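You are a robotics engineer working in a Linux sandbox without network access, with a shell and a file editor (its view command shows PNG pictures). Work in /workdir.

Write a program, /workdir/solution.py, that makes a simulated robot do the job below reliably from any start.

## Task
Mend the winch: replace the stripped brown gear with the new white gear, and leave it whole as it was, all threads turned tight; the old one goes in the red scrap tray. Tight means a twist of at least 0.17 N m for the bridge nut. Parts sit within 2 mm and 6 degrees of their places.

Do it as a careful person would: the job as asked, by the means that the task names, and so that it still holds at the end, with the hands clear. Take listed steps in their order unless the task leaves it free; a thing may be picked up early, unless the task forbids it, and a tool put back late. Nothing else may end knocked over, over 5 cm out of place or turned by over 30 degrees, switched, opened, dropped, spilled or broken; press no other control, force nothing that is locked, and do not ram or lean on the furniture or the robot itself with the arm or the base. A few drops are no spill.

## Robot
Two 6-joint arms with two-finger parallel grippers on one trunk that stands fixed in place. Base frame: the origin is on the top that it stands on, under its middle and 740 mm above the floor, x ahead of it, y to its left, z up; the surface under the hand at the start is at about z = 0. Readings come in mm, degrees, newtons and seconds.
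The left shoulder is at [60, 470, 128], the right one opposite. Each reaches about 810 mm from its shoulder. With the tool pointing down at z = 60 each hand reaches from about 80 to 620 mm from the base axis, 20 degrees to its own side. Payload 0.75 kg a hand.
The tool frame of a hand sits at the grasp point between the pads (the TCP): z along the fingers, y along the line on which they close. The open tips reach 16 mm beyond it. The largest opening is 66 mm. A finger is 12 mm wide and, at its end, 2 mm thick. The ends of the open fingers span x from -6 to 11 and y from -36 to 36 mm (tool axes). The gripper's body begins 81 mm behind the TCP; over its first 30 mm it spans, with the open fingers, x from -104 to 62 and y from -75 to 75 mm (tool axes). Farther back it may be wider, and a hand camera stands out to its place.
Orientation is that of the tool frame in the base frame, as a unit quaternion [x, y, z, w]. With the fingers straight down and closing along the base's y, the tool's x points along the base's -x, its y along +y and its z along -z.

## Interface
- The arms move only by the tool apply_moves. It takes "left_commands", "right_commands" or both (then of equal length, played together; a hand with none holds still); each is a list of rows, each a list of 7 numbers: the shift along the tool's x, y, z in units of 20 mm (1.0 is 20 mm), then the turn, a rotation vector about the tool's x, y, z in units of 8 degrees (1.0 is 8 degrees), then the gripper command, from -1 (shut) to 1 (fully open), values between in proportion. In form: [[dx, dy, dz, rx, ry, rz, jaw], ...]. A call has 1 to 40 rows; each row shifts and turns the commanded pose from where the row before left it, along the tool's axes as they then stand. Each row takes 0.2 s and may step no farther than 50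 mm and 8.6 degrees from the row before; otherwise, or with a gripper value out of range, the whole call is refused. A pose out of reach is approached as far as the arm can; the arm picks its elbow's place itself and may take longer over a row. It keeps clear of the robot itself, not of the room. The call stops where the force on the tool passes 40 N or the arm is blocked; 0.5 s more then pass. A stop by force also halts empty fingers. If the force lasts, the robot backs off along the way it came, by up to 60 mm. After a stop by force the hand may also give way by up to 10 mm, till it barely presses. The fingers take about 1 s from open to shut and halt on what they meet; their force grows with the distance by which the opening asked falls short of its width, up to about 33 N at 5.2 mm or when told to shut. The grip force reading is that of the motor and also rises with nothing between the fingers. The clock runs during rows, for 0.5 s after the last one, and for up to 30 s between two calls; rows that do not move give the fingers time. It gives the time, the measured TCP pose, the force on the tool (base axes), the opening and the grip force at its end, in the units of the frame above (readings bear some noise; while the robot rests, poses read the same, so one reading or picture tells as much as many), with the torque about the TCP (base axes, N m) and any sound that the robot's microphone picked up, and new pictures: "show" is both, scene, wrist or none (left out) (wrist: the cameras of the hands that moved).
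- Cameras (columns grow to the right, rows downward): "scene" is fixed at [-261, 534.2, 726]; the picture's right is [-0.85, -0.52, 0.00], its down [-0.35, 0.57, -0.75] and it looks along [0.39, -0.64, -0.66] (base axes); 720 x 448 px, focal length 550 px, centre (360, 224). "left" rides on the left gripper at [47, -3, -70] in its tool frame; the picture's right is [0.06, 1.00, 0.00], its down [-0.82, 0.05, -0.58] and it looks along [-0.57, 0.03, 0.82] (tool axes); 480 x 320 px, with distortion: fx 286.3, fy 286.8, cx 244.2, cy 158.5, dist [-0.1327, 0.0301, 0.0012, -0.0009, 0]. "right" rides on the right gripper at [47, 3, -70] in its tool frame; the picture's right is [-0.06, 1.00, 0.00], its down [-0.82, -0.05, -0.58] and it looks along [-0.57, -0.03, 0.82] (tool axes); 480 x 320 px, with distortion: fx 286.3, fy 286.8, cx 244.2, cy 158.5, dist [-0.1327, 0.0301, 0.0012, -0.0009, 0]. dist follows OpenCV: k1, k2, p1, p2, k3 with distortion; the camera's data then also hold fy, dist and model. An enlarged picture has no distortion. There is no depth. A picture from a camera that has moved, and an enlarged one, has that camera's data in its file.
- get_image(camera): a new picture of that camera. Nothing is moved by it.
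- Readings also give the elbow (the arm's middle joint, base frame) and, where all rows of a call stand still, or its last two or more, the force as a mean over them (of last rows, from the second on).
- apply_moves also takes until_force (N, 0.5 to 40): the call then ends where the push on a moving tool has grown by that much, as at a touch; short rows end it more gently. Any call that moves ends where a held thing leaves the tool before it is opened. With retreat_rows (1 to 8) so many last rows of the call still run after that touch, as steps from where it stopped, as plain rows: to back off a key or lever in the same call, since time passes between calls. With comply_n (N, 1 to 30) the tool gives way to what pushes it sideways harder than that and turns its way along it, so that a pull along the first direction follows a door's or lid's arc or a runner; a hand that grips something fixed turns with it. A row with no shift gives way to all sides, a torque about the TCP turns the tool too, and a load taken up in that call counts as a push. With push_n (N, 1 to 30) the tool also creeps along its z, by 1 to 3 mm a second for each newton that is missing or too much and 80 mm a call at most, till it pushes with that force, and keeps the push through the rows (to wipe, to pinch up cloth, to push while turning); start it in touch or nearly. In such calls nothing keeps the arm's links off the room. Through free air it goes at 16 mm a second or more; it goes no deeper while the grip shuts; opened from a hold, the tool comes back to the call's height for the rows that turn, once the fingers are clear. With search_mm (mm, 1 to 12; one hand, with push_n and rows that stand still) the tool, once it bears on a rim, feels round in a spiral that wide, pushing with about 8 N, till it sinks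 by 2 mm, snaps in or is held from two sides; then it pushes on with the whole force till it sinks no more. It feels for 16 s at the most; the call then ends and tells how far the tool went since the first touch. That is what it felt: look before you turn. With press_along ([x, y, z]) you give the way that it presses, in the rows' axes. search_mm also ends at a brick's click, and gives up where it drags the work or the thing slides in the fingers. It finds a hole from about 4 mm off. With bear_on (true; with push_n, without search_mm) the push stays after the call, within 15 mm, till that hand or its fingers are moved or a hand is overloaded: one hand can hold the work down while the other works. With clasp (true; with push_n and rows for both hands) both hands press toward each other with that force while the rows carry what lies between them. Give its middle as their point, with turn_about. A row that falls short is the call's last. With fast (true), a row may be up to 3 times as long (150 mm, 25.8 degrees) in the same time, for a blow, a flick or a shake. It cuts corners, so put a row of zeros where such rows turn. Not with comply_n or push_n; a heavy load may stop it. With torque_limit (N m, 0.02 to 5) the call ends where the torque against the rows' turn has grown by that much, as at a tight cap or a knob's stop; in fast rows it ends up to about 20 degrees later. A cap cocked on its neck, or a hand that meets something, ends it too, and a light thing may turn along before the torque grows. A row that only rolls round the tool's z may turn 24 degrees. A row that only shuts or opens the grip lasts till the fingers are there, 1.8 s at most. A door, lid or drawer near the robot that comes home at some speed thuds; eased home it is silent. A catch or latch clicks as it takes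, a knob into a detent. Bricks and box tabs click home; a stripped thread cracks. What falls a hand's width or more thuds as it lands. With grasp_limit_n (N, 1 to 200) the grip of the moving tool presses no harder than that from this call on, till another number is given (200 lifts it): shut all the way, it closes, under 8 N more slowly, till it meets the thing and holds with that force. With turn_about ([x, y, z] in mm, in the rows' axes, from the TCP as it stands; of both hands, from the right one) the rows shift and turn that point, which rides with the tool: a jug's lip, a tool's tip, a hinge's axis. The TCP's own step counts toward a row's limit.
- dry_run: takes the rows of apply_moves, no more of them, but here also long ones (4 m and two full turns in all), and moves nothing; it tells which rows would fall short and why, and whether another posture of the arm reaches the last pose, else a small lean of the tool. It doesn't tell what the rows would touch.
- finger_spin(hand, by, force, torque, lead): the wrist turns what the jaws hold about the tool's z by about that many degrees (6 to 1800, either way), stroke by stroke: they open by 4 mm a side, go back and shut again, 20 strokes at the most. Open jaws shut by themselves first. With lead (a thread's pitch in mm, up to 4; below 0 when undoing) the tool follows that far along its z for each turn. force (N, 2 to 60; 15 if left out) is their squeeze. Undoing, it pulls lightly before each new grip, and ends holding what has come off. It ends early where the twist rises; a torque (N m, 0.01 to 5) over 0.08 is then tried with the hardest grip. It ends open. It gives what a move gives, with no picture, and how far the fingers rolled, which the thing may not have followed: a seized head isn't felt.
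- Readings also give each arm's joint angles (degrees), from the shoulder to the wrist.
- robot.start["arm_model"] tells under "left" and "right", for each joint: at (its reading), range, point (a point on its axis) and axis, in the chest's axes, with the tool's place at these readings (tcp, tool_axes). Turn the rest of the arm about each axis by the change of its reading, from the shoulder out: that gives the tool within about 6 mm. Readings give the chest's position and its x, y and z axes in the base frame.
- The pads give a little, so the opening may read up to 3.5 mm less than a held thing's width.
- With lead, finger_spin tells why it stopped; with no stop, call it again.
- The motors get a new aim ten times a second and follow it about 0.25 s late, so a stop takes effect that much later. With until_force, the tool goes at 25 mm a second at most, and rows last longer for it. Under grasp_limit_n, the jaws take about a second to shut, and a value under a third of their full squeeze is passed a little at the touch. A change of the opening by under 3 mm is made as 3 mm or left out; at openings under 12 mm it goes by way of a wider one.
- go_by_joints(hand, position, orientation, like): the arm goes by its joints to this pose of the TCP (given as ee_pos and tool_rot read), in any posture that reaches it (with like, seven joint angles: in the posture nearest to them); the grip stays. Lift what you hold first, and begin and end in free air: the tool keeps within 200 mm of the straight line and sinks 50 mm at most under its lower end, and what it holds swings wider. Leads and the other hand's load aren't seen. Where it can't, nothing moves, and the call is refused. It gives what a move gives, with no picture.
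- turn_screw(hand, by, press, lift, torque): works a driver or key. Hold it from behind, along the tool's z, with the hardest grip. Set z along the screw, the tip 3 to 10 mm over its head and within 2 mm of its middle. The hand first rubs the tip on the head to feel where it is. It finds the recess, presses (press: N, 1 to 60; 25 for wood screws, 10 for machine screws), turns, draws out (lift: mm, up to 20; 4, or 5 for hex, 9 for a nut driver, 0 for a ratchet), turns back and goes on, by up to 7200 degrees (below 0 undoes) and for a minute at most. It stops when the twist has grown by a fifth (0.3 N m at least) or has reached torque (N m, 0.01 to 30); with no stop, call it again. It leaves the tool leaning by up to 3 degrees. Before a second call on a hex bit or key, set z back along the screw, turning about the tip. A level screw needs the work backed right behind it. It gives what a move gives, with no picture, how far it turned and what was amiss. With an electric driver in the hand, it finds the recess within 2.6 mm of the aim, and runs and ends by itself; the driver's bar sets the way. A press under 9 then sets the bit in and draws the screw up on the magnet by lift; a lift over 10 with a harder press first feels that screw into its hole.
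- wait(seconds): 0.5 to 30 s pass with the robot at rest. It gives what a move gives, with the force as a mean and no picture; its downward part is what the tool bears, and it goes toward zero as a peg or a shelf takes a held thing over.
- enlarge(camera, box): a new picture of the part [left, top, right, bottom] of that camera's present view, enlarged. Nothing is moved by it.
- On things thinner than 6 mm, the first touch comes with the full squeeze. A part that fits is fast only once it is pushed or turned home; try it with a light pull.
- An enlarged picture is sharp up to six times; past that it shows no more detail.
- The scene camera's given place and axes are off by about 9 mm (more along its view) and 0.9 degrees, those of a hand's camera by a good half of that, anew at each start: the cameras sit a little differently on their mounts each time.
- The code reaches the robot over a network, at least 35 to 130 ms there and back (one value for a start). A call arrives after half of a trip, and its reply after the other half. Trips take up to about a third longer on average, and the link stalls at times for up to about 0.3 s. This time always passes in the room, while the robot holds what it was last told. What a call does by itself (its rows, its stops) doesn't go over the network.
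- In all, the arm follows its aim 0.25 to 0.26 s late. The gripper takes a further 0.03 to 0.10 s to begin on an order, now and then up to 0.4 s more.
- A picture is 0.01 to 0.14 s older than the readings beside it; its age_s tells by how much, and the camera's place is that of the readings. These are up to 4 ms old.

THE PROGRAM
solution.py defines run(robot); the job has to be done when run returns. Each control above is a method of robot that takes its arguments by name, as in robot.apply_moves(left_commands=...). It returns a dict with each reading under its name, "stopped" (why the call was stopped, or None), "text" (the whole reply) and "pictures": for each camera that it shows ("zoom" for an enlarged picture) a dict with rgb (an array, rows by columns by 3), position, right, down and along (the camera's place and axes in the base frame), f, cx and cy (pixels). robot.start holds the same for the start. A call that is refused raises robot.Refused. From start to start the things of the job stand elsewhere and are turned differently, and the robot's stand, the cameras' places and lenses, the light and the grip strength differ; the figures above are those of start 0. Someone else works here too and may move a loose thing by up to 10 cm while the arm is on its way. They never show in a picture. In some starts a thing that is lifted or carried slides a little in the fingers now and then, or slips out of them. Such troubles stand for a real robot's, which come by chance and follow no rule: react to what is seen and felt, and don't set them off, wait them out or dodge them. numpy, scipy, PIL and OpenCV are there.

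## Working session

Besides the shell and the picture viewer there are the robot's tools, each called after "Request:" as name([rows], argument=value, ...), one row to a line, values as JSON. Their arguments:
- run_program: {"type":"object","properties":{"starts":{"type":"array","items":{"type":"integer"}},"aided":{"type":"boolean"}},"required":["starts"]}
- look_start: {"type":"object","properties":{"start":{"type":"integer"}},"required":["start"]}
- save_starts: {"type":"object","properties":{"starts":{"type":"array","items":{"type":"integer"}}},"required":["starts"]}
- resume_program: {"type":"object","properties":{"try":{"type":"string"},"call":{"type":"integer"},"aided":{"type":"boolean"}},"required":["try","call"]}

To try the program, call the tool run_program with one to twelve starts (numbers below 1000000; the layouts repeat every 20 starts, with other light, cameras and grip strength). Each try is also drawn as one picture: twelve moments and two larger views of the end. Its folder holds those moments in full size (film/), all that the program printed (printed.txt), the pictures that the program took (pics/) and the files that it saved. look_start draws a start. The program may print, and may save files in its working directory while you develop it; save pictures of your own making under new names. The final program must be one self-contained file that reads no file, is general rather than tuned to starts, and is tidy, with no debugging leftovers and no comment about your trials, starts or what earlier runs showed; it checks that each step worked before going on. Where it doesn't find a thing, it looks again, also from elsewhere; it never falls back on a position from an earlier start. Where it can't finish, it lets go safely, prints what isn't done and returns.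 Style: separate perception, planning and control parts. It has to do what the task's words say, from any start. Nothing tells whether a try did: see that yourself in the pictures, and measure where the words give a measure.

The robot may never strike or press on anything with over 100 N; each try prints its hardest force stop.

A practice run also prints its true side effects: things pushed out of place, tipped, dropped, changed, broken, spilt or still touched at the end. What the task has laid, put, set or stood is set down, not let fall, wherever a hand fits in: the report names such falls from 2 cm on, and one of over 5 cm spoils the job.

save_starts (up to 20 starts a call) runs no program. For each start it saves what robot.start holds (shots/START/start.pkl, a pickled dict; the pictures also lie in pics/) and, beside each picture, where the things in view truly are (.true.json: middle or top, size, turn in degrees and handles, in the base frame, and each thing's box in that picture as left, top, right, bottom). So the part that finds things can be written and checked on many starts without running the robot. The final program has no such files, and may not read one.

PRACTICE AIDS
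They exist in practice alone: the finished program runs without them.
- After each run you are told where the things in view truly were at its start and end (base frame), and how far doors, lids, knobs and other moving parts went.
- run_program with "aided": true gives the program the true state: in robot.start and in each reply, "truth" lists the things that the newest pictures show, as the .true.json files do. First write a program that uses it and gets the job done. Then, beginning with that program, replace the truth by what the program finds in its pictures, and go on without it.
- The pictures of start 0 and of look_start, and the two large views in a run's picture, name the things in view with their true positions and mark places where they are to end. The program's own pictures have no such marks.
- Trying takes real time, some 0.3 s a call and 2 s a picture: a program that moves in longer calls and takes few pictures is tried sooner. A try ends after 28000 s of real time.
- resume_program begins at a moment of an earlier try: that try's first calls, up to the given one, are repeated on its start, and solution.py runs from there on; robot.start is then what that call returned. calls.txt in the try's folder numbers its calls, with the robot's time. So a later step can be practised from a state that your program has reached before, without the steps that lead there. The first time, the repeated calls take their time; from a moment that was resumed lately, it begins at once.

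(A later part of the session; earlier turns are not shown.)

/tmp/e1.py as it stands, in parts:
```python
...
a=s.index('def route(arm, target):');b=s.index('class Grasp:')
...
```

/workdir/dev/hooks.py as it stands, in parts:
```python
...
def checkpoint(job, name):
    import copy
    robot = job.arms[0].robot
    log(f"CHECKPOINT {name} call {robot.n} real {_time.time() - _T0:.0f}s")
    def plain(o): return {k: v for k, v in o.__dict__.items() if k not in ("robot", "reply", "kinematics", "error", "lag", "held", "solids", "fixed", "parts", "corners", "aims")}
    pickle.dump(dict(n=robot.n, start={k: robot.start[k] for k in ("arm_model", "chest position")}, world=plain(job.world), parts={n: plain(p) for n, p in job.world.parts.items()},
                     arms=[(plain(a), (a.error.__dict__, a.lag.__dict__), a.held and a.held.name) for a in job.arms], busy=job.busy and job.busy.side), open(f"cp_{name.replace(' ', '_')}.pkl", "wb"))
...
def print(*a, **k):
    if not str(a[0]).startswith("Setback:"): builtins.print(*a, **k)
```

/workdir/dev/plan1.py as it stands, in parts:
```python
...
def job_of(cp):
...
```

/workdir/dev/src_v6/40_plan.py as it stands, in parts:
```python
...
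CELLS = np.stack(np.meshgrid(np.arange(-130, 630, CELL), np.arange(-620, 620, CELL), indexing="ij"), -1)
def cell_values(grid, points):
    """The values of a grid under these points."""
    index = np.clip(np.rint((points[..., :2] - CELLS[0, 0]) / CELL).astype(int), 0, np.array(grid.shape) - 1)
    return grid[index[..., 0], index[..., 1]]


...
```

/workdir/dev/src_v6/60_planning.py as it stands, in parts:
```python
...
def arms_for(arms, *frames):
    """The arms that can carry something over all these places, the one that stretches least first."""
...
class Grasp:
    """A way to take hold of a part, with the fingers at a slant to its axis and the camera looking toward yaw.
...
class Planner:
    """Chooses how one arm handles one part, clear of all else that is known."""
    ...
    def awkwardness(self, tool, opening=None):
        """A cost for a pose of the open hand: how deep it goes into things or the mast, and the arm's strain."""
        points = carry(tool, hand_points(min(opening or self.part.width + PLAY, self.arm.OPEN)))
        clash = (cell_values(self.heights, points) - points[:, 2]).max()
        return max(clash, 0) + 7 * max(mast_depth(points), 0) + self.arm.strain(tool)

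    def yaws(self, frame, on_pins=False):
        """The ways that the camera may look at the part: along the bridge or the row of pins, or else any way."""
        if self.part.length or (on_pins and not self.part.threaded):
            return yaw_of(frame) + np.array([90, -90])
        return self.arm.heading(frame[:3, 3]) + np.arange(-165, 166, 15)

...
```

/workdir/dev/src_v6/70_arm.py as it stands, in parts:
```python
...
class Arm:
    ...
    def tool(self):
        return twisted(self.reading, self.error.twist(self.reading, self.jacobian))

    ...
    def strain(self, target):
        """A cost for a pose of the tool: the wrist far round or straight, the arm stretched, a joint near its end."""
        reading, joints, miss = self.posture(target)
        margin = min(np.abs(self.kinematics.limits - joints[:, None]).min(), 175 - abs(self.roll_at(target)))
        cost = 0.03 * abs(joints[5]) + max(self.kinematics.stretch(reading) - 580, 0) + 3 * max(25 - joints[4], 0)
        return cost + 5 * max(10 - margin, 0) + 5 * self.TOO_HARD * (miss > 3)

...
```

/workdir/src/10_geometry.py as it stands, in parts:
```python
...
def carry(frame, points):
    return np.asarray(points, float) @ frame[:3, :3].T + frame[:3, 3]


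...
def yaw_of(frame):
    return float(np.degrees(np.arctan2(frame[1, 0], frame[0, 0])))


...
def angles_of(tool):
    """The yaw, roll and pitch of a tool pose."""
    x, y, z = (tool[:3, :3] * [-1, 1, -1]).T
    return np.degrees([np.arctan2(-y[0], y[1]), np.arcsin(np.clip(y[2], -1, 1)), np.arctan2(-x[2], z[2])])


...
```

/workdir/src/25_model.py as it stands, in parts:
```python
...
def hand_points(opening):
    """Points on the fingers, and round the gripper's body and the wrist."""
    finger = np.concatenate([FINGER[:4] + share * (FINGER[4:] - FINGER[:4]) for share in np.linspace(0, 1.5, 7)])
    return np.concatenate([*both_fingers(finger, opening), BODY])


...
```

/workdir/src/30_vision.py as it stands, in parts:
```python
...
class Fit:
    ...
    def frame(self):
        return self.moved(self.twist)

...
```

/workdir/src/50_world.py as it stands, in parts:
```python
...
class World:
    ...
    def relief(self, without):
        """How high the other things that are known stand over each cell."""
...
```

```bash
cd /workdir; cat src/80_hand.py
```

```text
# ============================================================================
# Control: what a hand does with a part
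# ============================================================================

class Hand:
    """An arm that works by what its camera shows."""

    TIGHT = 0.28

    def __init__(self, arm, world):
        self.arm, self.world = arm, world
        self.wrist_friction = []

    def planner(self, part):
        return Planner(self.world, self.arm, part)

    def travel(self, target, **options):
        """Go to target by a safe route. Where that does not go, the hand comes back."""
        arm = self.arm
        start = shifted(arm.tool, max(CRUISE - arm.tool[2, 3], 0) * EZ)
        if arm.strain(target) < arm.TOO_HARD:
            if arm.glide(*route(arm, target), **options):
                return
            arm.glide(*route(arm, start))
        raise Setback(f"the {arm.side} arm does not get there")

    def back_off(self):
        """Rise from wherever a step has ended, letting go of what is gripped but not lifted."""
        arm = self.arm
        if not arm.held and arm.jaw == -1 and arm.opening > 5:
            arm.set_jaws(arm.opening + PLAY)
        if arm.tool[2, 3] < CRUISE - 10:
            arm.glide(shifted(arm.tool, (CRUISE - arm.tool[2, 3]) * EZ), step=6, free=False)

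    def view_from(self, target):
        """Go to a pose with open jaws, and take a picture."""
        self.arm.jaw = 1.0
        self.travel(target, show="wrist")
        view = View(self.arm)
        if self.world.winch is not None:
            self.world.sight_winch(view, 0.7)
        return view

    def look(self, part=None):
        """Correct the beliefs by a new picture. Tells whether it shows the winch, or a loose part where it was."""
        world, view = self.world, View(self.arm)
        held = not self.arm.held or world.sight_held(view)
        winch = world.sight_winch(view)
        return held and winch if part is None or part.fitted else world.sight_loose(view, part)

    def see(self, part):
        if not self.look(part):
            raise Setback(f"the {part.name} is not seen where it should be")

    def inspect(self, part, place):
        """Go over a place and tell whether the part is seen there: on its pins, standing loose or fallen over."""
        world, planner = self.world, self.planner(part)
        on_pins = apart(place, world.seat(part)) < 30
        tools = planner.vantages(place, planner.yaws(world.winch if on_pins else place, on_pins))
        if not tools:
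            return False
        view = self.view_from(tools[0])
        height = world.height_on_pins(view, part) if on_pins else None
        part.fitted = height is not None
        if part.fitted:
            part.frame = shifted(world.seat(part), height * EZ)
            return True
        merit, frame = world.find_standing(view, part, place)
        spots = world.likely_places([view], part)[:3]
        if merit > world.FOUND:
            spots = [frame, *(spot for spot in spots if apart(spot, frame) > 25)]
        for spot in spots:
            views = [self.view_from(tool) for tool in planner.vantages(spot, planner.yaws(spot))[:3]]
            if views:
                merit, frame = world.recognise(views, part, spot)
                if merit > world.KNOWN:
                    part.frame = frame
                    world.sight_neighbours(views[0], part)
                    return True
        return False

    def line_up(self, target, tolerance, part):
        """Bring the tool to target(), which may change with what is seen."""
        arm = self.arm
        point, length = (part.in_hand[:3, 3], part.length) if arm.held else (TIP, 0)
        for attempt in range(16):
            arm.settle(target(), show="wrist")
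            if not self.look(None if arm.held else part):
                raise Setback(f"the {part.name} is not seen where it should be")
            error = inverse(arm.tool) @ target()
            offset, turning = carry(error, point) - point, turn_of(error[:3, :3])
            if offset[2] > 5 and arm.force[2] > 12:
                raise Setback("the hand meets something")
            miss = np.linalg.norm(offset[:2]) + np.radians(abs(turning[2])) * 0.35 * length
            if max(miss, 0.6 * np.linalg.norm(turning[:2])) < tolerance * (1 + 0.15 * attempt):
                return
        raise Setback("the hand does not come to rest on its mark")

    def come_to(self, target, tolerance):
        """Settle on target by the readings alone."""
        for attempt in range(8):
            miss = twist_between(self.arm.tool, target)[:3]
            if np.abs(miss).max() < tolerance + 0.2 * attempt:
                return miss
            self.arm.settle(target)
        raise Setback("the hand does not come to rest on its mark")

    def lower(self, target, force, step, short=4):
        """Go down toward target until something is met, and tell whether that is less than short above it.

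        A first stop may be only the joints' friction.
        """
        arm = self.arm
        for _ in range(3):
            if arm.glide(target, step=step, until_force=force, free=False) or arm.tool[2, 3] < target[2, 3] + short:
                return True
        return False

    def foot(self):
        """The frame of the part that is held."""
        return self.arm.tool @ self.arm.held.in_hand

    def take_hold(self, grasp):
        arm, part = self.arm, grasp.part
        part.missed.append(grasp.tool())
        arm.set_jaws(grasp.opening)
        for tool in [] if part.fitted else self.planner(part).vantages(part.frame, angles_of(grasp.axes)[:1]):
            self.travel(tool, show="wrist")
            self.see(part)
        self.travel(grasp.tool(grasp.depth + 28), show="wrist")
        self.see(part)
        self.line_up(lambda: grasp.tool(grasp.depth), 1.2, part)
        if not self.lower(grasp.tool(0.7), 10, 4):
            raise Setback(f"the fingers meet something at the {part.name}")
        self.come_to(grasp.tool(0.7), 1.5)
        self.grip(grasp)
        part.missed.clear()

    def grip(self, grasp):
        arm, part = self.arm, grasp.part
        arm.set_jaws(0)
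        if not -4.5 - 0.05 * grasp.width < arm.opening - grasp.width < 1.5:
            raise Setback(f"the fingers do not close on the {part.name}")
        part.in_hand = inverse(arm.tool) @ part.frame
        part.in_hand[1, 3] = 0
        part.gripped, arm.held_width = part.in_hand, arm.opening

    def lift(self, part):
        """Draw the part that is gripped straight up, off its pins."""
        arm, fitted = self.arm, part.fitted
        rise = max(part.clear - part.frame[2, 3], 0) * fitted + 12
        arm.held, part.fitted = part, False
        if not arm.glide(shifted(arm.tool, rise * EZ), step=4, until_force=22, free=False, show="wrist"):
            arm.held, part.fitted = None, fitted
            raise Setback(f"the {part.name} does not come up")
        self.look()

    def pick_up(self, part, goal):
        if part.threaded and part.fitted:
            self.unscrew(part)
        else:
            self.take_hold(self.planner(part).grasp(goal))
        self.lift(part)

    def let_go(self, part):
        """Open the jaws and draw them back."""
        arm = self.arm
        arm.held = None
        arm.set_jaws(arm.opening + PLAY)
        arm.glide(arm.tool @ pose((0, 0, part.tips - part.height - 14)), step=6, free=False, show="wrist")

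    def set_down(self, place):
        part, planner = self.arm.held, self.planner(self.arm.held)
        yaw = planner.best_yaw(place)[0]
        self.travel(planner.holding(shifted(place, 52 * EZ), yaw), show="wrist")
        self.look()
        down = planner.holding(place, yaw)
        if not (self.lower(shifted(down, 14 * EZ), 8, 5) and self.lower(shifted(down, -14 * EZ), 5, 2, short=22)):
            raise Setback(f"the {part.name} does not come to stand where it should")
        part.frame = part.footing(self.foot())
        self.let_go(part)
        self.see(part)

    def lay_down(self):
        """Lower whatever is held until it rests on what is under it, and let go."""
        part = self.arm.held
        if part:
            self.lower(shifted(self.arm.tool, -(part.footing(self.foot())[2, 3] + 10) * EZ), 5, 3)
            self.let_go(part)

    def gap(self):
        """How high the part that is held is over its seat."""
        return self.foot()[2, 3] - self.arm.held.seat[2, 3]

    def offer(self, yaw):
        """Line the part that is held up over its pins, and lower it until it meets something.

        The camera judges worst along its view, so each new try aims a little nearer or farther.
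        """
        part, planner = self.arm.held, self.planner(self.arm.held)
        seat = self.world.seat(part)
        rise = part.clear - part.seat[2, 3]
        over = shifted(seat, (rise + 4) * EZ + next(part.aims) * turn(yaw * EZ) @ EX)
        self.travel(planner.holding(shifted(over, 12 * EZ), yaw), show="wrist")
        self.look()
        self.line_up(lambda: planner.holding(over, yaw), 0.5, part)
        if part.threaded and not part.square:
            raise Setback(f"the {part.name} has tipped in the fingers")
        self.lower(shifted(planner.holding(over, yaw), (-rise - 10) * EZ), 5, 2.5, short=rise + 7.5)
        self.look()

    def work_home(self):
        """Turn the part to and fro under a light push until teeth, flats or holes meet."""
        arm, part = self.arm, self.arm.held
        for swing in part.swing * np.array([1, -2, 3, -4, 4, -4]):
            if self.gap() < 1.5 or (self.foot()[2, 3] > part.clear - 3 and part.name != "drum"):
                break
            arm.send([shifted(arm.aim, -4 * EZ)], rest=0)
            arm.roll(swing, -2, step=min(3, part.swing / 2), torque_limit=0.12)
            arm.glide(shifted(arm.tool, (-self.gap() - 6) * EZ), step=2.5, until_force=10, free=False)
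            self.look()
        return self.gap() < 1.5

    def slide_on(self):
        part = self.arm.held
        yaw = self.planner(part).best_yaw(self.world.seat(part), on_pins=True)[0]
        for _ in range(3):
            self.offer(yaw)
            if self.work_home():
                return self.leave_fitted(part)
            self.back_off()
        raise Setback(f"the {part.name} does not go home")

    def leave_fitted(self, part):
        """Let go of a part, and see that it sits in its place."""
        world = self.world
        part.frame, part.fitted = world.seat(part), True
        self.let_go(part)
        view = View(self.arm)
        world.sight_winch(view)
        height = world.height_on_pins(view, part)
        if height is None or height > 3:
            self.back_off()
            if not self.inspect(part, part.frame) or not part.fitted or part.frame[2, 3] > part.seat[2, 3] + 3:
                raise Setback(f"the {part.name} does not sit in its place")
            part.frame = world.seat(part)

    def comes_up(self):
        """Pull gently on what is gripped, and tell whether it follows."""
        arm = self.arm
        aim, height = arm.aim, arm.reading[2, 3]
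        arm.send([shifted(aim, rise * EZ) for rise in (5, 10, 14)])
        if arm.reading[2, 3] - height > 3:
            return True
        arm.send([aim])
        return False

    def regrip(self, grasp):
        """Open, turn the wrist back and take the nut anew."""
        arm, target = self.arm, grasp.tool()
        arm.set_jaws(48)
        arm.roll(arm.roll_at(target) - arm.roll_at(arm.tool))
        self.wrist_friction.append(abs(arm.moment[2]))
        miss = self.come_to(target, 2.2)
        arm.send([shifted(arm.aim, 0.3 * miss)], rest=0)
        self.grip(grasp)

    def spin(self, nut, angle, **options):
        """Turn the nut that is gripped, following its thread."""
        turned = self.arm.roll(angle, angle / 360 * PITCH, **options)
        nut.frame = shifted(nut.frame, turned / 360 * PITCH * EZ)

    def unscrew(self, nut):
        low, high = self.planner(nut).stroke()
        grasp = Grasp(nut, low)
        self.take_hold(grasp)
        while nut.frame[2, 3] < STUD_TOP + 4:
            self.spin(nut, high - low)
            if nut.frame[2, 3] > THREAD_TOP - 2 and self.comes_up():
                return
            self.regrip(grasp)
        raise Setback(f"the {nut.name} does not come off")

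    def screw_on(self):
        """Set the nut that is held on its stud, and turn it down until it is tight."""
        arm, nut = self.arm, self.arm.held
        low, high = self.planner(nut).stroke()
        self.start_nut(nut, low, high)
        grasp = Grasp(nut, high)
        while nut.frame[2, 3] > nut.seat[2, 3] - 3:
            self.regrip(grasp)
            near = nut.frame[2, 3] < nut.seat[2, 3] + 1.7
            self.spin(nut, low - high, step=8 if near else 22, torque_limit=0.1)
            if arm.stopped:
                if arm.roll_at(arm.tool) < -120:
                    self.regrip(grasp)
                if self.tighten(nut):
                    return self.leave_fitted(nut)
        raise Setback(f"the {nut.name} does not get tight")

    def start_nut(self, nut, low, high):
        """Turn the nut on the end of its stud until the thread holds it."""
        arm = self.arm
        for _ in range(2):
            self.offer(high)
            nut.frame = shifted(self.world.seat(nut), (THREAD_TOP - nut.seat[2, 3]) * EZ)
            arm.send([shifted(arm.aim, -3 * EZ)])
            self.spin(nut, low - high, step=10, torque_limit=0.12)
            if not self.comes_up():
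                arm.held, nut.fitted = None, True
                return
        raise Setback(f"the {nut.name} does not take its thread")

    def tighten(self, nut):
        """Turn on in small steps. Tells whether the twist, less the wrist's friction, got high enough."""
        friction, twists = np.median(self.wrist_friction), [0.0]
        for step in range(20):
            self.spin(nut, -2, rest=3)
            twists.append(self.arm.moment[2] - friction)
            if np.mean(twists[-2:]) > self.TIGHT:
                return True
            if step > 3 and max(twists) < 0.1:
                break
        return False
```

View /workdir/runs/041_start186/film.png

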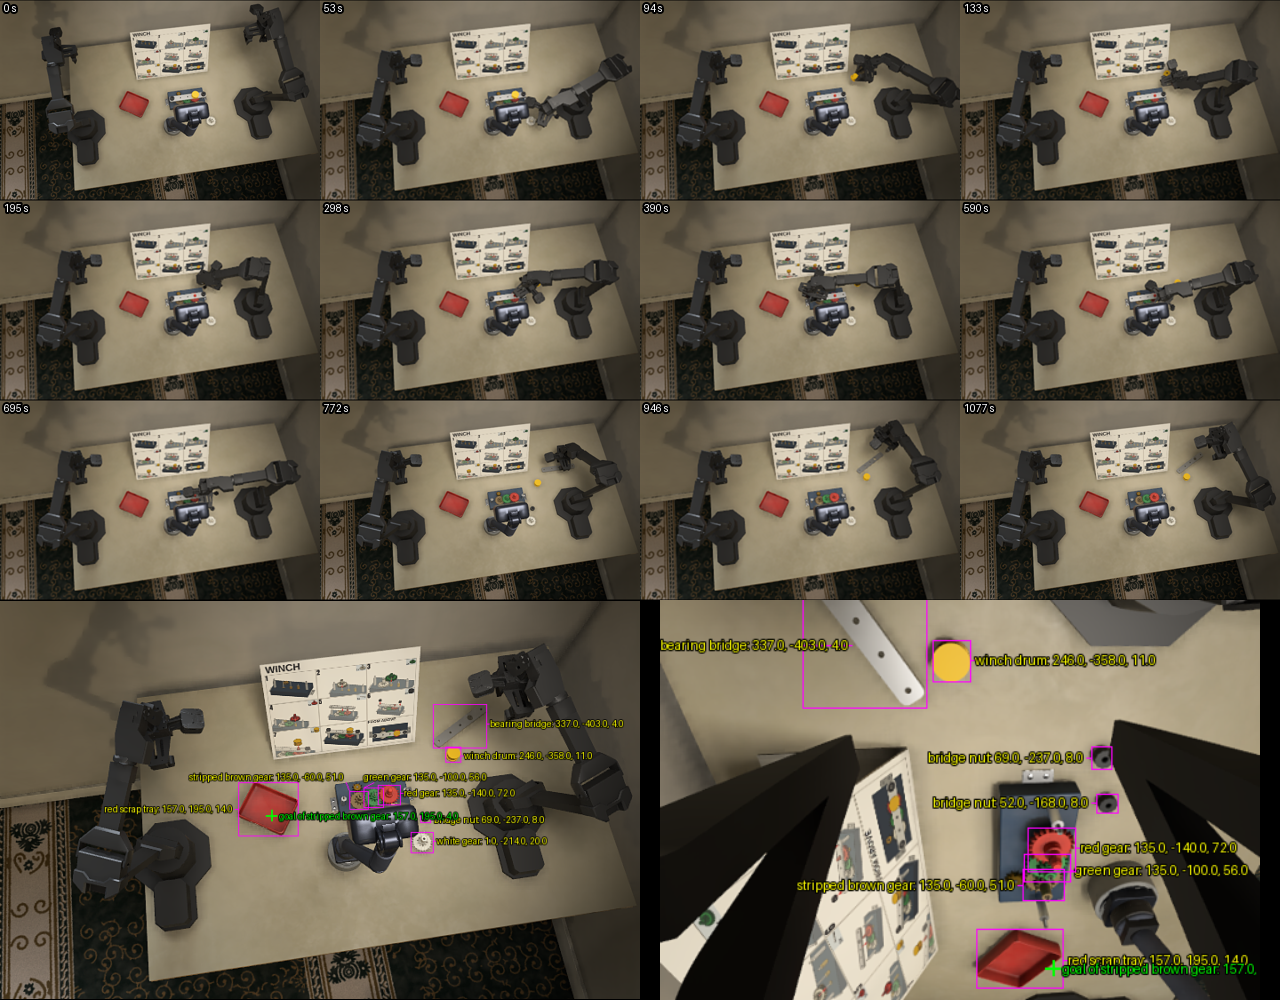

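```bash
cd /workdir; sed -n 1409,1600p runs/041_start186/log.txt | cut -c1-170 | grep -v "^ *$" | awk 'NR<12 || NR>95' | head -120
```

```text
DROP off bridge [ 168.8 -153.6   59.9] [ 0.  -0.2]
      TRUTH green gear [135.0, -100.0, 56.0] -92.0 0
      TRUTH red gear [135.0, -140.0, 72.0] -91.0 0
      TRUTH bearing bridge [253.0, -201.0, 4.0] 69.0 0
      TRUTH winch drum [244.0, -360.0, 11.0] 30.0 0
      TRUTH leaflet [402.0, -49.0, 133.0] -90.0 0
  [795] r tool [ 169.8 -153.9  148.2] tilt [-0.3 -0. ] yaw -91.1 lag [ 0.8 -5.  -4.  -1.1  0.1 -0.2] F [-0.6 -3.5 -1.5] M [-0.12 -0.03  0.09] w 65.9 0.0 
SETBACK slipped out
CHECKPOINT setback338 call 338 real 786s
== back_off
== locate bridge
  [845] r tool [ 236.6 -255.9   27.9] tilt [-0.4  0.4] yaw -111.4 lag [-3.8 -5.2 -7.6 -1.3  0.9  0.2] F [-0.4 -0.1 -7.7] M [ 0.01 -0.06 -0.1 ] w 29.4 33.3 
    fit#130 <genexpr> n=63 sup=0.98 [ 0.2  0.2 -0.   0.   0.   0. ] sd [0.14 0.06 0.21 0.3  0.22 0.12]
    fit#130 <genexpr> n=63 sup=0.98 [ 0.2  0.2 -0.1 -0.   0.   0. ] sd [0.15 0.09 0.23 0.87 0.32 0.13]
    fit#130 sight_winch n=13 sup=1.00 [-0.1  0.6  0.1 -0.   0.  -0.1] sd [1.78 0.88 2.   0.74 0.76 0.59]
   rest bridge 1 [ 302. -443.] 29 [-61.    2.9]
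== set_down 
      TRUTH bearing bridge [253.0, -431.0, 134.0] -98.0 2
  [855] r tool [ 265.  -366.9  147.5] tilt [-0.2 -0.1] yaw 81.6 lag [ -3.9  20.2  80.   -2.3  -2.5 -38.6] F [7.  4.7 0.9] M [ 0.04  0.02 -0.11] w 29.4 33.4 
      TRUTH bearing bridge [299.0, -446.0, 53.0] -60.0 2
  [858] r tool [ 270.8 -390.3   68.2] tilt [1.2 0.2] yaw 119.4 lag [-0.2 -1.8  0.8  0.1 -0.2 -0.1] F [1.5 1.5 2.7] M [-0.04  0.1  -0.1 ] w 29.4 32.5 
    fit#131 <genexpr> n=63 sup=0.95 [ 0.3  0.2 -0.   0.  -0.2 -0. ] sd [0.15 0.06 0.22 0.3  0.23 0.13]
    fit#131 <genexpr> n=64 sup=0.91 [ 0.2  0.2  0.1 -0.  -0.7  0. ] sd [0.16 0.09 0.23 0.89 0.35 0.13]
    fit#131 sight_winch n=24 sup=0.46 [ 3.4  3.2  1.9  0.9 -0.2 -1.8] sd [2.15 2.28 2.06 0.6  0.67 0.55]
      TRUTH bearing bridge [300.0, -445.0, 16.0] -60.0 7
      TRUTH winch drum [245.0, -360.0, 12.0] 30.0 2
  [860] r tool [ 272.5 -389.2   36.2] tilt [ 0.8 -0.2] yaw 119.2 lag [ 2.2 -2.4  6.5  0.3 -0.4 -0.4] F [-1.2  0.8 -0.8] M [-0.21 -0.24 -0.04] w 29.4 32.8 stopped in row 9
      TRUTH bearing bridge [302.0, -443.0, 16.0] -60.0 7
      TRUTH winch drum [246.0, -359.0, 11.0] 30.0 0
  [862] r tool [ 274.4 -387.7   36.1] tilt [ 1.3 -0.7] yaw 119.1 lag [ 3.2  0.4  5.   0.4 -0.8 -0.3] F [ 1.   1.3 -1.4] M [-0.08 -0.19 -0.09] w 29.4 33.2 stopped in row 3
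      TRUTH bearing bridge [303.0, -444.0, 16.0] -60.0 7
  [863] r tool [ 274.6 -388.1   36.1] tilt [ 1.  -0.7] yaw 119.2 lag [ 3.1  0.8  5.   0.3 -0.7 -0.2] F [-1.9 -0.2 -0.8] M [-0.15 -0.17 -0.1 ] w 29.4 32.9 stopped in row 3
SETBACK the bridge does not come to stand where it should
CHECKPOINT setback354 call 354 real 856s
== back_off
      TRUTH bearing bridge [304.0, -444.0, 128.0] -60.0 7
      TRUTH winch drum [246.0, -358.0, 11.0] 30.0 0
  [867] r tool [ 275.3 -388.8  148.9] tilt [ 1.5 -0.9] yaw 119.1 lag [-3.7 -0.8 -6.4 -0.1  1.1  0.2] F [-0.8  1.4 -7.3] M [ 0.02 -0.1  -0.08] w 29.4 33.0 
   rest bridge 1 [ 341. -401.] 29 [-61. 134.]
== set_down 
      TRUTH bearing bridge [341.0, -403.0, 51.0] -60.0 7
  [869] r tool [ 313.7 -347.5   71.7] tilt [ 1.3 -0.5] yaw 119.0 lag [ 2.8 -0.2  2.2  0.2 -0.5 -0.5] F [ 1.8 -0.3  3. ] M [-0.01  0.15  0.  ] w 29.4 33.1 
    fit#132 <genexpr> n=63 sup=0.48 [-0.7 -0.1 -1.  -0.  -0.2 -1. ] sd [0.25 0.08 0.35 0.3  0.28 0.2 ]
    fit#132 <genexpr> n=63 sup=0.87 [-0.1  0.2 -0.3 -0.  -7.  -0.2] sd [0.16 0.09 0.23 0.89 0.41 0.14]
    fit#132 sight_winch n=11 sup=0.00 [0. 0. 0. 0. 0. 0.] sd [2.5 2.5 2.5 0.8 0.8 0.8]
      TRUTH bearing bridge [337.0, -402.0, 18.0] -60.0 1
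  [872] r tool [ 309.4 -345.    31.5] tilt [-5.1 -3.3] yaw 119.1 lag [ 2.3 -0.4  2.6  0.3 -0.3 -0.3] F [ 1.2 -0.6  3.2] M [-0.01  0.17  0.05] w 29.4 33.2 
      TRUTH bearing bridge [337.0, -403.0, 4.0] -60.0 1
  [875] r tool [ 309.5 -345.3   17. ] tilt [-5.1 -3.5] yaw 119.2 lag [ 2.2  0.6 16.   0.1 -0.6  0. ] F [ 2.2  2.3 -1.5] M [-0.03 -0.18 -0.09] w 29.4 32.7 stopped in row 1
      TRUTH bearing bridge [337.0, -403.0, 4.0] -60.0 0
  [876] r tool [ 308.3 -346.8   17.2] tilt [-5.5 -3.2] yaw 119.5 lag [-1.1 -1.5  0.3 -0.3  0.4  0.2] F [ 4.6  1.3 -0.3] M [ 0.12 -0.02  0.11] w 51.2 0.1 
  [878] r tool [ 307.2 -344.1   41.3] tilt [-5.3 -3. ] yaw 119.7 lag [-5.  -4.9 -3.4 -0.7  1.3 -0.6] F [ 0.9  1.4 -4.5] M [-0.1   0.   -0.08] w 51.2 0.1 
    fit#133 sight_winch n=0 sup=0.00 [0. 0. 0. 0. 0. 0.] sd [2.5 2.5 2.5 0.8 0.8 0.8]
    fit#133 fit_part n=74 sup=0.99 [-0.1 -0.3  0.6 -0.2  0.  -0.2] sd [0.18 0.15 0.66 0.44 0.68 0.15]
    fit#133 fit_part n=74 sup=0.99 [-0.1 -0.3  0.6 -0.2  0.  -0.2] sd [0.18 0.15 0.66 0.44 0.68 0.15]
   merit bridge 1.31 [ 341.  -401.5    1.1] 0.2 29
== locate bridge
== inspect bridge 
  [881] r tool [ 360.2 -436.7  150.3] tilt [0.3 0.1] yaw 119.1 lag [-5.3 -0.  -2.4  0.1  0.9 -0.2] F [-8.  -0.4 -3.8] M [-0.06 -0.13 -0.12] w 65.9 0.0 
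    fit#134 sight_winch n=83 sup=0.88 [ 1.5 -2.1 -1.2 -0.2 -0.3  0. ] sd [1.94 1.96 2.25 0.39 0.41 0.35]
   places bridge 1 [ 338. -398.] [ 359. -434.] [ 317. -362.]
    fit#134 fit_part n=173 sup=1.00 [-0.4  0.3  2.  -0.9  0.  -0.1] sd [0.14 0.35 0.84 0.41 0.98 0.09]
    fit#134 fit_part n=173 sup=1.00 [-0.4  0.3  2.  -0.9  0.  -0.1] sd [0.14 0.35 0.84 0.41 0.98 0.09]
   merit bridge 1.32 [ 340.4 -401.4    2.7] 0.9 29
    fit#134 fit_part n=173 sup=1.00 [ 0.4 -4.1  2.6 -0.8  0.  -1.1] sd [0.14 0.35 0.84 0.41 0.98 0.09]
    fit#134 fit_part n=173 sup=1.00 [ 0.4 -4.1  2.6 -0.8  0.  -1.1] sd [0.14 0.35 0.84 0.41 0.98 0.09]
   merit bridge 1.32 [ 340.4 -401.4    2.6] 0.8 29
    fit#134 fit_part n=122 sup=0.82 [-0.6 -2.2  3.  -0.9  0.1 -1.2] sd [0.17 0.49 1.19 0.71 1.   0.15]
    fit#134 fit_part n=122 sup=0.82 [-0.6 -2.2  3.  -0.9  0.1 -1.2] sd [0.17 0.49 1.19 0.71 1.   0.15]
   merit bridge 1.1 [ 359.6 -436.3    3. ] 0.9 29
    fit#134 fit_part n=215 sup=0.57 [ 1.5  0.7  1.4 -1.1  0.  -1.2] sd [0.16 0.53 0.84 0.53 0.99 0.11]
    fit#134 fit_part n=215 sup=0.57 [ 1.5  0.7  1.4 -1.1  0.  -1.1] sd [0.16 0.53 0.84 0.53 0.99 0.11]
   merit bridge 0.86 [ 317.9 -360.7    1.4] 1.1 29
   places bridge 1 [ 338. -398.] [ 359. -434.] [ 317. -362.]
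  [884] r tool [ 360.1 -435.8  148.1] tilt [-0.1 -0. ] yaw 119.1 lag [-0.3 -1.7  1.8  0.2  0.1 -0. ] F [ 3.  -1.   4.1] M [0.04 0.12 0.12] w 65.9 0.1 
    fit#135 sight_winch n=57 sup=0.88 [ 1.  -1.3 -0.  -0.4  0.4 -0.3] sd [2.02 2.13 2.27 0.51 0.48 0.39]
  [891] r tool [ 321.  -366.5  148.2] tilt [0.1 0.2] yaw -60.8 lag [ 0.7 -2.6 -1.3 -0.3  0.6  0.2] F [7.6 1.3 1.2] M [-0.02 -0.08  0.13] w 65.9 0.0 
    fit#136 sight_winch n=0 sup=0.00 [0. 0. 0. 0. 0. 0.] sd [2.5 2.5 2.5 0.8 0.8 0.8]
    fit#135 fit_part n=175 sup=1.00 [-0.1 -0.   1.1 -0.3  0.1  0.1] sd [0.11 0.32 0.73 0.36 0.69 0.09]
    fit#135 fit_part n=175 sup=1.00 [-0.1 -0.   1.1 -0.3  0.1  0.1] sd [0.11 0.32 0.73 0.36 0.69 0.09]
   merit bridge 1.32 [ 340.4 -401.5    3.8] 1.2 29
    fit#136 fit_part n=176 sup=0.95 [ 1.4 -1.7 -0.8  0.3  0.   0.1] sd [0.12 0.35 0.79 0.38 0.69 0.1 ]
    fit#136 fit_part n=176 sup=0.95 [ 1.4 -1.7 -0.8  0.3  0.   0.1] sd [0.12 0.35 0.79 0.38 0.69 0.1 ]
   merit bridge 1.27 [ 342.5 -402.2    1.9] 0.6 29
    fit#135 fit_part n=226 sup=1.00 [-1.7 -0.4  0.4 -2.1 -3.3 -0.1] sd [0.13 0.31 0.73 0.39 0.99 0.09]
    fit#135 fit_part n=226 sup=1.00 [-1.7 -0.4  0.4 -2.1 -3.3 -0.1] sd [0.13 0.31 0.73 0.39 0.99 0.09]
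   merit bridge 1.32 [ 339.9 -402.1    4.7] 6.2 29
    fit#136 fit_part n=228 sup=0.93 [ 0.5 -1.5 -1.6 -0.9 -5.5  0. ] sd [0.17 0.37 0.77 0.42 1.14 0.1 ]
    fit#136 fit_part n=229 sup=0.93 [ 0.5 -1.6 -1.6 -0.9 -5.5  0. ] sd [0.17 0.37 0.77 0.42 1.14 0.1 ]
   merit bridge 1.25 [ 342.  -402.3    2.4] 3.8 29
    fit#135 fit_part n=174 sup=1.00 [-1.5 -0.6  0.3 -0.3  0.   0. ] sd [0.11 0.32 0.74 0.36 0.69 0.09]
    fit#135 fit_part n=175 sup=1.00 [-1.5 -0.6  0.4 -0.3  0.   0. ] sd [0.11 0.32 0.73 0.36 0.69 0.09]
   merit bridge 1.32 [ 340.4 -401.5    3.9] 1.2 29
    fit#136 fit_part n=176 sup=0.95 [-0.  -2.2 -1.5  0.3 -0.   0. ] sd [0.12 0.35 0.78 0.38 0.69 0.1 ]
    fit#136 fit_part n=176 sup=0.95 [-0.  -2.2 -1.6  0.3 -0.   0. ] sd [0.12 0.35 0.78 0.38 0.69 0.1 ]
   merit bridge 1.27 [ 342.5 -402.2    2.1] 0.5 29
    fit#135 evidence n=174 sup=1.00 [-0.  -0.1  0.3 -0.1  0.   0. ] sd [0.11 0.33 0.74 0.36 0.69 0.09]
    fit#135 evidence n=174 sup=1.00 [-0.  -0.1  0.3 -0.1  0.   0. ] sd [0.11 0.33 0.74 0.36 0.69 0.09]
    fit#136 evidence n=176 sup=0.95 [ 1.5 -1.6 -1.9  0.5  0.  -0. ] sd [0.12 0.35 0.79 0.38 0.69 0.1 ]
    fit#136 evidence n=176 sup=0.95 [ 1.5 -1.6 -1.9  0.5  0.  -0. ] sd [0.12 0.35 0.79 0.38 0.69 0.1 ]
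    fit#135 evidence n=175 sup=0.79 [ 0.   0.5  0.8  0.1 -0.  -0. ] sd [0.11 0.49 0.84 0.37 0.7  0.09]
    fit#135 evidence n=175 sup=0.79 [ 0.   0.5  0.8  0.1 -0.  -0. ] sd [0.11 0.49 0.84 0.37 0.7  0.09]
    fit#136 evidence n=176 sup=0.74 [-1.5  1.4 -1.7 -0.5 -0.  -0. ] sd [0.12 0.49 0.9  0.38 0.7  0.11]
    fit#136 evidence n=176 sup=0.74 [-1.5  1.5 -1.7 -0.5 -0.  -0. ] sd [0.12 0.49 0.9  0.38 0.7  0.11]
   fallen bridge 2 1.3 [ 340.4 -401.5    3.8] [ -1.   2. 100.] 1.2
== take_off bridge
SETBACK the hand cannot get at the bridge
CHECKPOINT setback363 call 363 real 905s
```

```bash
cd /workdir; cat > /tmp/g186.py <<'E'
import sys;sys.path.insert(0,'/workdir/dev')
from plan1 import *
job=job_of(checkpoint('041_start186','setback363'));w=job.world;p=w.parts['bridge']
print(p.frame.round(2),p.standing,p.fitted,p.missed if hasattr(p,'missed') else None, yaw_of(p.frame))
print(job.busy.side,[a.side for a in arms_for(job.arms,p.frame)])
arm=job.arms[1];pl=Planner(w,arm,p)
for yaw in pl.yaws(p.frame):
  for along in (0,-30,30,-60,60):
    g=Grasp(p,yaw,0,along);t=g.tool()
    pts=carry(t,hand_points(min(g.opening,arm.OPEN)))
    print(round(yaw),along,np.round(angles_of(t)),round(pl.awkwardness(t,g.opening),1),'clash',(cell_values(pl.heights,pts)-pts[:,2]).max().round(1),'strain',round(arm.strain(t),1),t[:3,3].round())
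E
python3 /tmp/g186.py; cat src/70_arm.py | sed -n 1,150p
```

```text
[[   0.87   -0.48   -0.01  340.36]
 [   0.48    0.87    0.02 -401.47]
 [  -0.     -0.02    1.      3.8 ]
 [   0.      0.      0.      1.  ]] True False [] 28.967577635893537
left ['right']
119 0 [119.   0.   0.] 113.8 clash 110.8 strain 3.0 [ 340. -401.   21.]
119 -30 [119.   0.   0.] 107.0 clash 103.9 strain 3.2 [ 355. -428.   22.]
119 30 [119.   0.   0.] 122.6 clash 119.8 strain 2.8 [ 326. -375.   21.]
119 -60 [119.   0.   0.] 104.6 clash 101.2 strain 3.3 [ 369. -454.   23.]
119 60 [119.   0.   0.] 133.5 clash 130.8 strain 2.6 [ 311. -349.   20.]
-61 0 [-61.   0.   0.] 121.6 clash 119.2 strain 2.4 [ 340. -401.   21.]
-61 -30 [-61.   0.   0.] 108.1 clash 105.9 strain 2.2 [ 355. -428.   22.]
-61 30 [-61.   0.   0.] 132.8 clash 130.2 strain 2.5 [ 326. -375.   21.]
-61 -60 [-61.   0.   0.] 118.0 clash 116.0 strain 2.1 [ 369. -454.   23.]
-61 60 [-61.   0.   0.] 133.5 clash 130.8 strain 2.7 [ 311. -349.   20.]

# ============================================================================
# Control: one arm, from its joints to moves of its tool
# ============================================================================

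def damped_solve(jacobian, twist):
    """The change of the joints that gives the tool this twist."""
    weights = np.array([1, 1, 1, 3, 3, 3])
    jacobian = jacobian * weights[:, None]
    return np.linalg.solve(jacobian.T @ jacobian + 0.01 * np.eye(6), jacobian.T @ (twist * weights))


def spaced(start, aims):
    """The poses, with more in between wherever a step would be too long for one row."""
    result = []
    for aim in aims:
        twist = twist_between(start, aim)
        count = int(max(np.linalg.norm(twist[:3]) / 48, np.linalg.norm(twist[3:]) / 8.3)) + 1
        result += [twisted(start, twist * (k + 1) / count) for k in range(count)]
        start = aim
    return result


class Kinematics:
    """Forward and inverse kinematics of an arm, in the poses that its motors read."""

    JOINTS, LEAST_BEND = [0, 1, 3, 4, 5, 6], 22.0

    def __init__(self, model, chest):
        self.rest = np.array(model["at"])[self.JOINTS]
        self.limits = np.array(model["range"], float)[self.JOINTS]
        self.limits[2, 0] = self.LEAST_BEND
        self.points = np.array(model["point"])[self.JOINTS] + chest
        self.axes = unit(np.array(model["axis"])[self.JOINTS])
        self.tool = pose(model["tcp"] + chest, Rotation.from_matrix(np.transpose(model["tool_axes"])).as_matrix())
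        self.shoulder, self.sense = self.points[1], np.sign(self.axes[0, 2])

    def forward(self, joints):
        """The tool's pose, and the twist that one degree of each joint gives it."""
        chain, points, axes = np.eye(4), [], []
        for point, axis, rotation in zip(self.points, self.axes, turn(self.axes * (joints - self.rest)[:, None])):
            points.append(carry(chain, point))
            axes.append(chain[:3, :3] @ axis)
            chain = chain @ pose(point - rotation @ point, rotation)
        tool = chain @ self.tool
        return tool, np.hstack([np.radians(np.cross(axes, tool[:3, 3] - np.array(points))), axes]).T

    def solve(self, target, joints, margin=0.0):
        """Joint angles near the given ones that bring the tool nearest to target, and the miss in mm."""
        low, high = (self.limits + [margin, -margin]).T
        joints = np.clip(joints, low, high)
        for _ in range(25):
            tool, jacobian = self.forward(joints)
            miss = twist_between(tool, target)
            blocked = joints == np.where(damped_solve(jacobian, miss) < 0, low, high)
            step = damped_solve(jacobian * ~blocked, miss)
            if np.abs(step).max() < 0.01:
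                break
            joints = np.clip(joints + step * min(1, 20 / np.abs(step).max()), low, high)
        return joints, float(np.linalg.norm(miss))

    def stretch(self, reading):
        wrist = carry(reading @ inverse(self.tool), self.points[4])
        return float(np.linalg.norm(wrist - self.shoulder))


class ReadingError:
    """Learns the twist from the tool's pose as read to its true pose, as a Gaussian process.

    It is the sum of joint offsets, a twist that is fixed in the room, one that is fixed in the tool,
    and local parts that fade over a distance.
    """

    JOINTS = np.array([1.2, 0.7, 0.7, 0.7, 0.7, 0.7])
    ROOM = np.diag([10, 10, 7, 2.5, 2.5, 4])
    TOOL = np.array([0.8, 0.8, 0.5, 0.4, 0.4, 0.1])
    LOCAL = ((200, np.diag([1.5, 1.5, 1.5, 0.4, 0.4, 0.4]) ** 2), (30, np.diag([0.5, 0.5, 0.5, 0.1, 0.1, 0.15]) ** 2))
    FLOOR = np.diag([0.2, 0.2, 0.25, 0.2, 0.2, 0.1]) ** 2

    def __init__(self):
        self.readings, self.bases = np.zeros((0, 4, 4)), np.zeros((0, 6, 18))
        self.twists, self.weights, self.gram = np.zeros(0), np.zeros(0), np.zeros((0, 0))

    def basis(self, reading, jacobian):
        return np.hstack([jacobian * self.JOINTS, self.ROOM, np.kron(np.eye(2), reading[:3, :3]) * self.TOOL])

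    def kernel(self, reading, jacobian):
        """The covariance of the twist at this reading with those that were seen, and with itself."""
        basis = self.basis(reading, jacobian)
        change = np.concatenate([self.readings, [reading]]) - reading
        gaps = np.hypot(np.linalg.norm(change[:, :3, 3], axis=1), 50 * np.linalg.norm(change[:, :3, :3], axis=(1, 2)))
        blocks = basis @ np.concatenate([self.bases, [basis]]).transpose(0, 2, 1)
        for length, size in self.LOCAL:
            blocks = blocks + np.exp(-gaps / length)[:, None, None] * size
        return blocks[:-1].transpose(1, 0, 2).reshape(6, -1), blocks[-1]

    def twist(self, reading, jacobian):
        return self.kernel(reading, jacobian)[0] @ self.weights

    def spread(self, reading, jacobian):
        across, own = self.kernel(reading, jacobian)
        return np.sqrt(np.diag(own - across @ np.linalg.solve(self.gram, across.T)))

    def learn(self, reading, jacobian, tool, covariance):
        across, own = self.kernel(reading, jacobian)
        self.gram = np.block([[self.gram, across.T], [across, own + 2 * covariance + self.FLOOR]])
        self.readings = np.concatenate([self.readings, [reading]])
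        self.bases = np.concatenate([self.bases, [self.basis(reading, jacobian)]])
        self.twists = np.r_[self.twists, twist_between(reading, tool)]
        self.weights = np.linalg.solve(self.gram, self.twists)


class Lag:
    """Learns the twist from the command to the reading, as a Kalman filter.

    Its state: a twist of the command that is fixed in the room, the sag of shoulder and elbow under their load,
    the friction by which each joint trails its command, and joint offsets that fade with the way gone.
    lead tells for each joint which way it last went, from -1 to 1.
    """

    FRICTION, LOAD_FRICTION = np.array([0.29, 0, 0.39, 0.11, 0.11, 0.27]), np.array([0, 0.088, 0, 0, 0, 0])
    OFFSET = np.array([0.1, 0.2, 0.25, 0.15, 0.2, 0.15])

    def __init__(self):
        self.state = np.r_[np.zeros(6), -0.15, -0.11, np.ones(6), np.zeros(6)]
        self.covariance = np.diag(np.r_[np.zeros(6), 0.02, 0.04, np.full(6, 0.15), self.OFFSET] ** 2)
        self.place = np.eye(4)

    def band(self, jacobian):
        return self.FRICTION + self.LOAD_FRICTION * np.abs(jacobian[2])

    def basis(self, reading, jacobian, lead):
        room = np.eye(6)
        room[:3, 3:] = np.radians(np.cross(np.eye(3), reading[:3, 3])).T
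        gone = np.linalg.norm(twist_between(self.place, reading) / [200, 200, 200, 120, 120, 120])
        fading = np.r_[np.ones(14), np.full(6, np.exp(-gone - 0.01))]
        sag, friction = (jacobian * jacobian[2])[:, 1:3], -jacobian * lead * self.band(jacobian)
        return np.hstack([room, sag, friction, jacobian]), fading

    def twist(self, reading, jacobian, lead):
        basis, fading = self.basis(reading, jacobian, lead)
        return basis @ (fading * self.state)

    def learn(self, reading, jacobian, lead, twist, doubt):
        """doubt tells for each joint how far it may have stuck, as a share of its friction."""
        basis, fading = self.basis(reading, jacobian, lead)
        state, covariance = fading * self.state, np.outer(fading, fading) * self.covariance
        covariance[14:, 14:] += np.diag((1 - fading[14:] ** 2) * self.OFFSET ** 2)
        noise = jacobian * (0.04 + doubt * self.band(jacobian))
        gain = np.linalg.solve(basis @ covariance @ basis.T + noise @ noise.T + 1e-3 * np.eye(6), basis @ covariance).T
```

```bash
cd /workdir; cat src/40_plan.py; cat >> /tmp/g186.py <<'E'
im=np.dstack([w.bare*120,np.clip(w.relief(None)*4,0,255),np.clip(3.5*(25-w.tall_gap),0,255)]).astype(np.uint8)[::-1,::-1]
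cv2.imwrite('/workdir/pics/m.png',cv2.resize(im,None,fx=2,fy=2,interpolation=cv2.INTER_NEAREST));print(im.shape,CELLS[0,0],CELLS[-1,-1])
E
python3 /tmp/g186.py | tail -1
```

```text
# ============================================================================
# Perception: the table from above, and things on it by their colour and size
# ============================================================================

CELL = 3.0
CELLS = np.stack(np.meshgrid(np.arange(-130, 630, CELL), np.arange(-620, 620, CELL), indexing="ij"), -1)


def cell_values(grid, points):
    """The values of a grid under these points."""
    index = np.clip(np.rint((points[..., :2] - CELLS[0, 0]) / CELL).astype(int), 0, np.array(grid.shape) - 1)
    return grid[index[..., 0], index[..., 1]]


def gap_to(points, frame, length, breadth):
    """How far points lie outside a rectangle that is long in the frame's y, or a disc if length is 0."""
    local = np.abs((points[..., :2] - frame[:2, 3]) @ turn(EZ * yaw_of(frame))[:2, :2])
    if not length:
        return np.linalg.norm(local, axis=-1) - breadth / 2
    outside = local - [breadth / 2, length / 2]
    return np.linalg.norm(np.maximum(outside, 0), axis=-1) + np.minimum(outside.max(-1), 0)


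def gaps_from(mask):
    """The distance of each cell from the marked cells; it is below 0 inside them."""
    outside, inside = (cv2.distanceTransform(m.astype(np.uint8), cv2.DIST_L2, 5) for m in (~mask, mask))
    return CELL * (np.minimum(outside, 300) - inside)


def opened(grid, size):
    """The grid without the peaks or marks that are narrower than size."""
    disc = cv2.getStructuringElement(cv2.MORPH_ELLIPSE, (int(size / CELL),) * 2)
    return cv2.morphologyEx(np.float32(grid), cv2.MORPH_OPEN, disc).astype(grid.dtype)


def colour_logs(picture):
    """For each pixel the logarithms of red over green, of blue over green, and of its brightness."""
    logs = np.log(cv2.GaussianBlur(picture.rgb, (0, 0), 1.0) + 12)
    return np.dstack([logs[..., 0] - logs[..., 1], logs[..., 2] - logs[..., 1], logs.mean(2)])


def table_tone(pictures):
    """The colour that the table has for a camera."""
    logs = np.concatenate([colour_logs(picture)[picture.covered == 0] for picture in pictures])
    red, blue, light = logs.T
    tan = logs[(light > 4.5) & (np.abs(red - 0.08) < 0.12) & (blue > -0.4) & (blue < -0.05)]
    tan = tan if len(tan) > 0.05 * len(logs) else logs
    return np.array([np.median(tan[:, 0]), np.percentile(tan[:, 1], 35), np.median(tan[:, 2])])


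def colour_classes(picture, table):
    red, blue, light = np.moveaxis(colour_logs(picture) - table, -1, 0)
    red, blue = (hue / np.clip(-table[1] / 0.18, 0.7, 1.2) for hue in (red, blue))
    neutral = (np.abs(red + 0.04) < 0.11) & (blue > 0.06) & (blue < 0.25)
    return {"table": (np.abs(red) < 0.07) & (np.abs(blue + 0.01) < 0.07) & (light > -1.3),
            "red": (red > 0.3) & (blue > -0.25), "green": (red < -0.2) & (blue < 0.1),
            "yellow": blue < -0.35, "blue": (blue > 0.22) & (red < -0.08),
            "brown": (red > 0.04) & (red < 0.3) & (blue < -0.06) & (blue > -0.35),
            "grey": neutral, "white": neutral & (light > -0.9), "black": (neutral & (light < -0.45)) | (light < -1.5)}


class View:
    """A picture of a hand's camera, with the readings that go with it."""

    def __init__(self, arm):
        self.arm, self.picture, self.reading, self.jacobian = arm, arm.picture(), arm.reading, arm.jacobian
        self.held = [(arm.held.solids, arm.mount @ arm.held.in_hand)] if arm.held else []
        self.classes = None

    @property
    def tool(self):
        return twisted(self.reading, self.arm.error.twist(self.reading, self.jacobian))

    @property
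    def lens(self):
        """The change from the base's frame to the camera's."""
        return self.arm.mount @ inverse(self.tool)

    def shown(self, tone, pixels):
        """How much of a class of colour a two-dimensional array of pixels shows."""
        self.classes = self.classes or colour_classes(self.picture, self.arm.table_tone)
        return self.picture.sample(pixels, self.classes[tone].astype(np.float32))

    def sees(self, points):
        """The pixels of points in the camera's frame, and which of them the picture shows."""
        pixels = self.picture.project(points)
        return pixels, self.picture.shows(pixels) & (np.linalg.norm(points[..., :2], axis=-1) < 1.3 * points[..., 2])

    def shows(self, place, known):
        """Whether a place is in the picture, and not behind a known thing."""
        point = carry(self.lens, [place + 8 * EZ])
        depth = cast([(solids, self.lens @ frame) for solids, frame in known], unit(point))[0]
        return self.sees(point)[1][0] and depth[0] > np.linalg.norm(point)

    def plan(self, tone, height):
        """Which cells show that colour at that height, and which cells are seen at all."""
        points = carry(self.lens, np.dstack([CELLS, np.zeros(CELLS.shape[:2]) + height]))
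        pixels, seen = self.sees(points)
        if self.held:
            seen[seen] = np.isinf(cast(self.held, unit(points[seen]))[0])
        return self.shown(tone, pixels) * seen, seen.astype(np.float32)


def shapes_in(view, tone, length, breadth, height, allowed=True, count=3):
    """The likeliest places of a disc or rectangle of one colour: pairs of a score up to 1 and a frame on the table."""
    values, seen = view.plan(tone, height)
    around = -1.2 * values - 0.3 * (seen - values - view.plan("table", height)[0])
    reach = int(np.hypot(length, breadth) / 2 / CELL) + 6
    offsets = CELL * (np.stack(np.mgrid[:2 * reach + 1, :2 * reach + 1], -1) - reach)
    yaws, scores = np.arange(0, 180, 5) if length else [0], []
    for yaw in yaws:
        gap, score = gap_to(offsets, upright((0, 0, 0), yaw), length, breadth), 0
        for grid, zone in ((values, gap < 0), (around, (gap > 4) & (gap < 14))):
            total, share = (cv2.filter2D(g, -1, np.float32(zone / zone.sum()), borderType=cv2.BORDER_CONSTANT)
                            for g in (grid, seen))
            score = score + total / (0.8 * share + 0.2)
        scores.append(score)
    best, found = np.max(scores, 0) * allowed, []
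    for _ in range(count):
        cell = np.unravel_index(best.argmax(), best.shape)
        if best[cell] < 0.15:
            break
        found.append((float(best[cell]), upright([*CELLS[cell], 0], yaws[np.argmax([s[cell] for s in scores])])))
        best = best * (np.linalg.norm(CELLS - CELLS[cell], axis=-1) > max(breadth, 0.2 * length))
    return found


def collar_shade(view, frame):
    """By how much a nut's collar, were it here, is darker on the camera's side than the faces next to it."""
    frame, radial = view.lens @ frame, ring(36)
    radial = radial[radial @ unit(inverse(frame)[:3, 3] * [1, 1, 0]) > 0.45]
    points = (COLLAR[0] + np.arange(-2.5, 3.6, 0.3))[:, None, None] * radial + EZ * COLLAR[1] / 2
    grey = np.log(view.picture.sample(view.picture.project(carry(frame, points))).mean((1, 2)) + 3)
    return np.max(np.minimum(grey[:-12], grey[12:]) - grey[6:-6])


class Patch:
    """The rays of a view round a part, and whether each shows its colour. Known things hide it or may look alike."""

    def __init__(self, view, part, frame, margin, known):
        lens, self.part = view.lens, part
        radius, step = max(part.length, part.breadth) / 2 + margin, max(part.breadth, part.length / 4) / 16
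        offsets = np.mgrid[-radius:radius:step, -radius:radius:step, :1].reshape(3, -1).T
        points = carry(lens @ frame, part.middle) + offsets[np.linalg.norm(offsets, axis=1) < radius]
        pixels, seen = view.sees(points)
        rays, shown = unit(points[seen]), view.shown(part.tone, pixels[None])[0, seen]
        self.depth, colour = cast([(solids, lens @ place) for solids, place in known], rays)
        ratio = np.log(colour / part.solids[0].colour)
        alike = np.isfinite(self.depth) & (ratio.std(1) < 0.12) & (np.abs(ratio.mean(1)) < 1)
        self.eye, self.rays = inverse(lens)[:3, 3], rays @ lens[:3, :3]
        self.wanted, self.unwanted = shown * ~alike, 1 - shown

    def areas(self, frames):
        """For each frame, the area that the part's shape and its colour have in common, and that they cover."""
        turns = frames[:, :3, :3]
        eyes, rays = (self.eye - frames[:, None, :3, 3]) @ turns, self.rays @ turns
        hit = np.any([solid.hit(eyes, rays) < self.depth for solid in self.part.solids], 0)
        return np.array([hit @ self.wanted, self.wanted.sum() + hit @ self.unwanted + 5])


def overlap(patches, frames):
    """How well the part's shape covers its colour at each of these frames, up to 1."""
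    common, covered = sum(patch.areas(frames) for patch in patches)
    return common / covered


def best_overlap(patches, frame, sigma):
    """The frame with the best overlap round this one, for these spreads of shifts and turns."""
    random, middle, best = np.random.default_rng(0), pose(patches[0].part.middle), frame[None]
    shift, swing = np.array(sigma[:3]), np.array(sigma[3:])
    for share in 0.8 ** np.arange(8 + 3 * np.count_nonzero(swing)):
        trials = best[random.integers(len(best), size=100 + 60 * np.count_nonzero(swing))] @ middle
        spread = random.normal(size=(len(trials), 6)) * random.uniform(0.3, 1, (len(trials), 1)) * share
        trials[:, :3, 3] += spread[:, :3] * shift
        trials[:, :3, :3] = turn(spread[:, 3:] * swing * share ** 0.5) @ trials[:, :3, :3]
        trials = np.concatenate([best, trials @ inverse(middle)])
        moved = np.linalg.norm((trials - frame)[:, :3] @ middle[:, 3] / shift, axis=1)
        best = trials[np.argsort(0.01 * moved ** 2 - overlap(patches, trials))[:int(4 + 26 * share)]]
    return best[0]
(254, 414, 3) [-130. -620.] [629. 619.]
```

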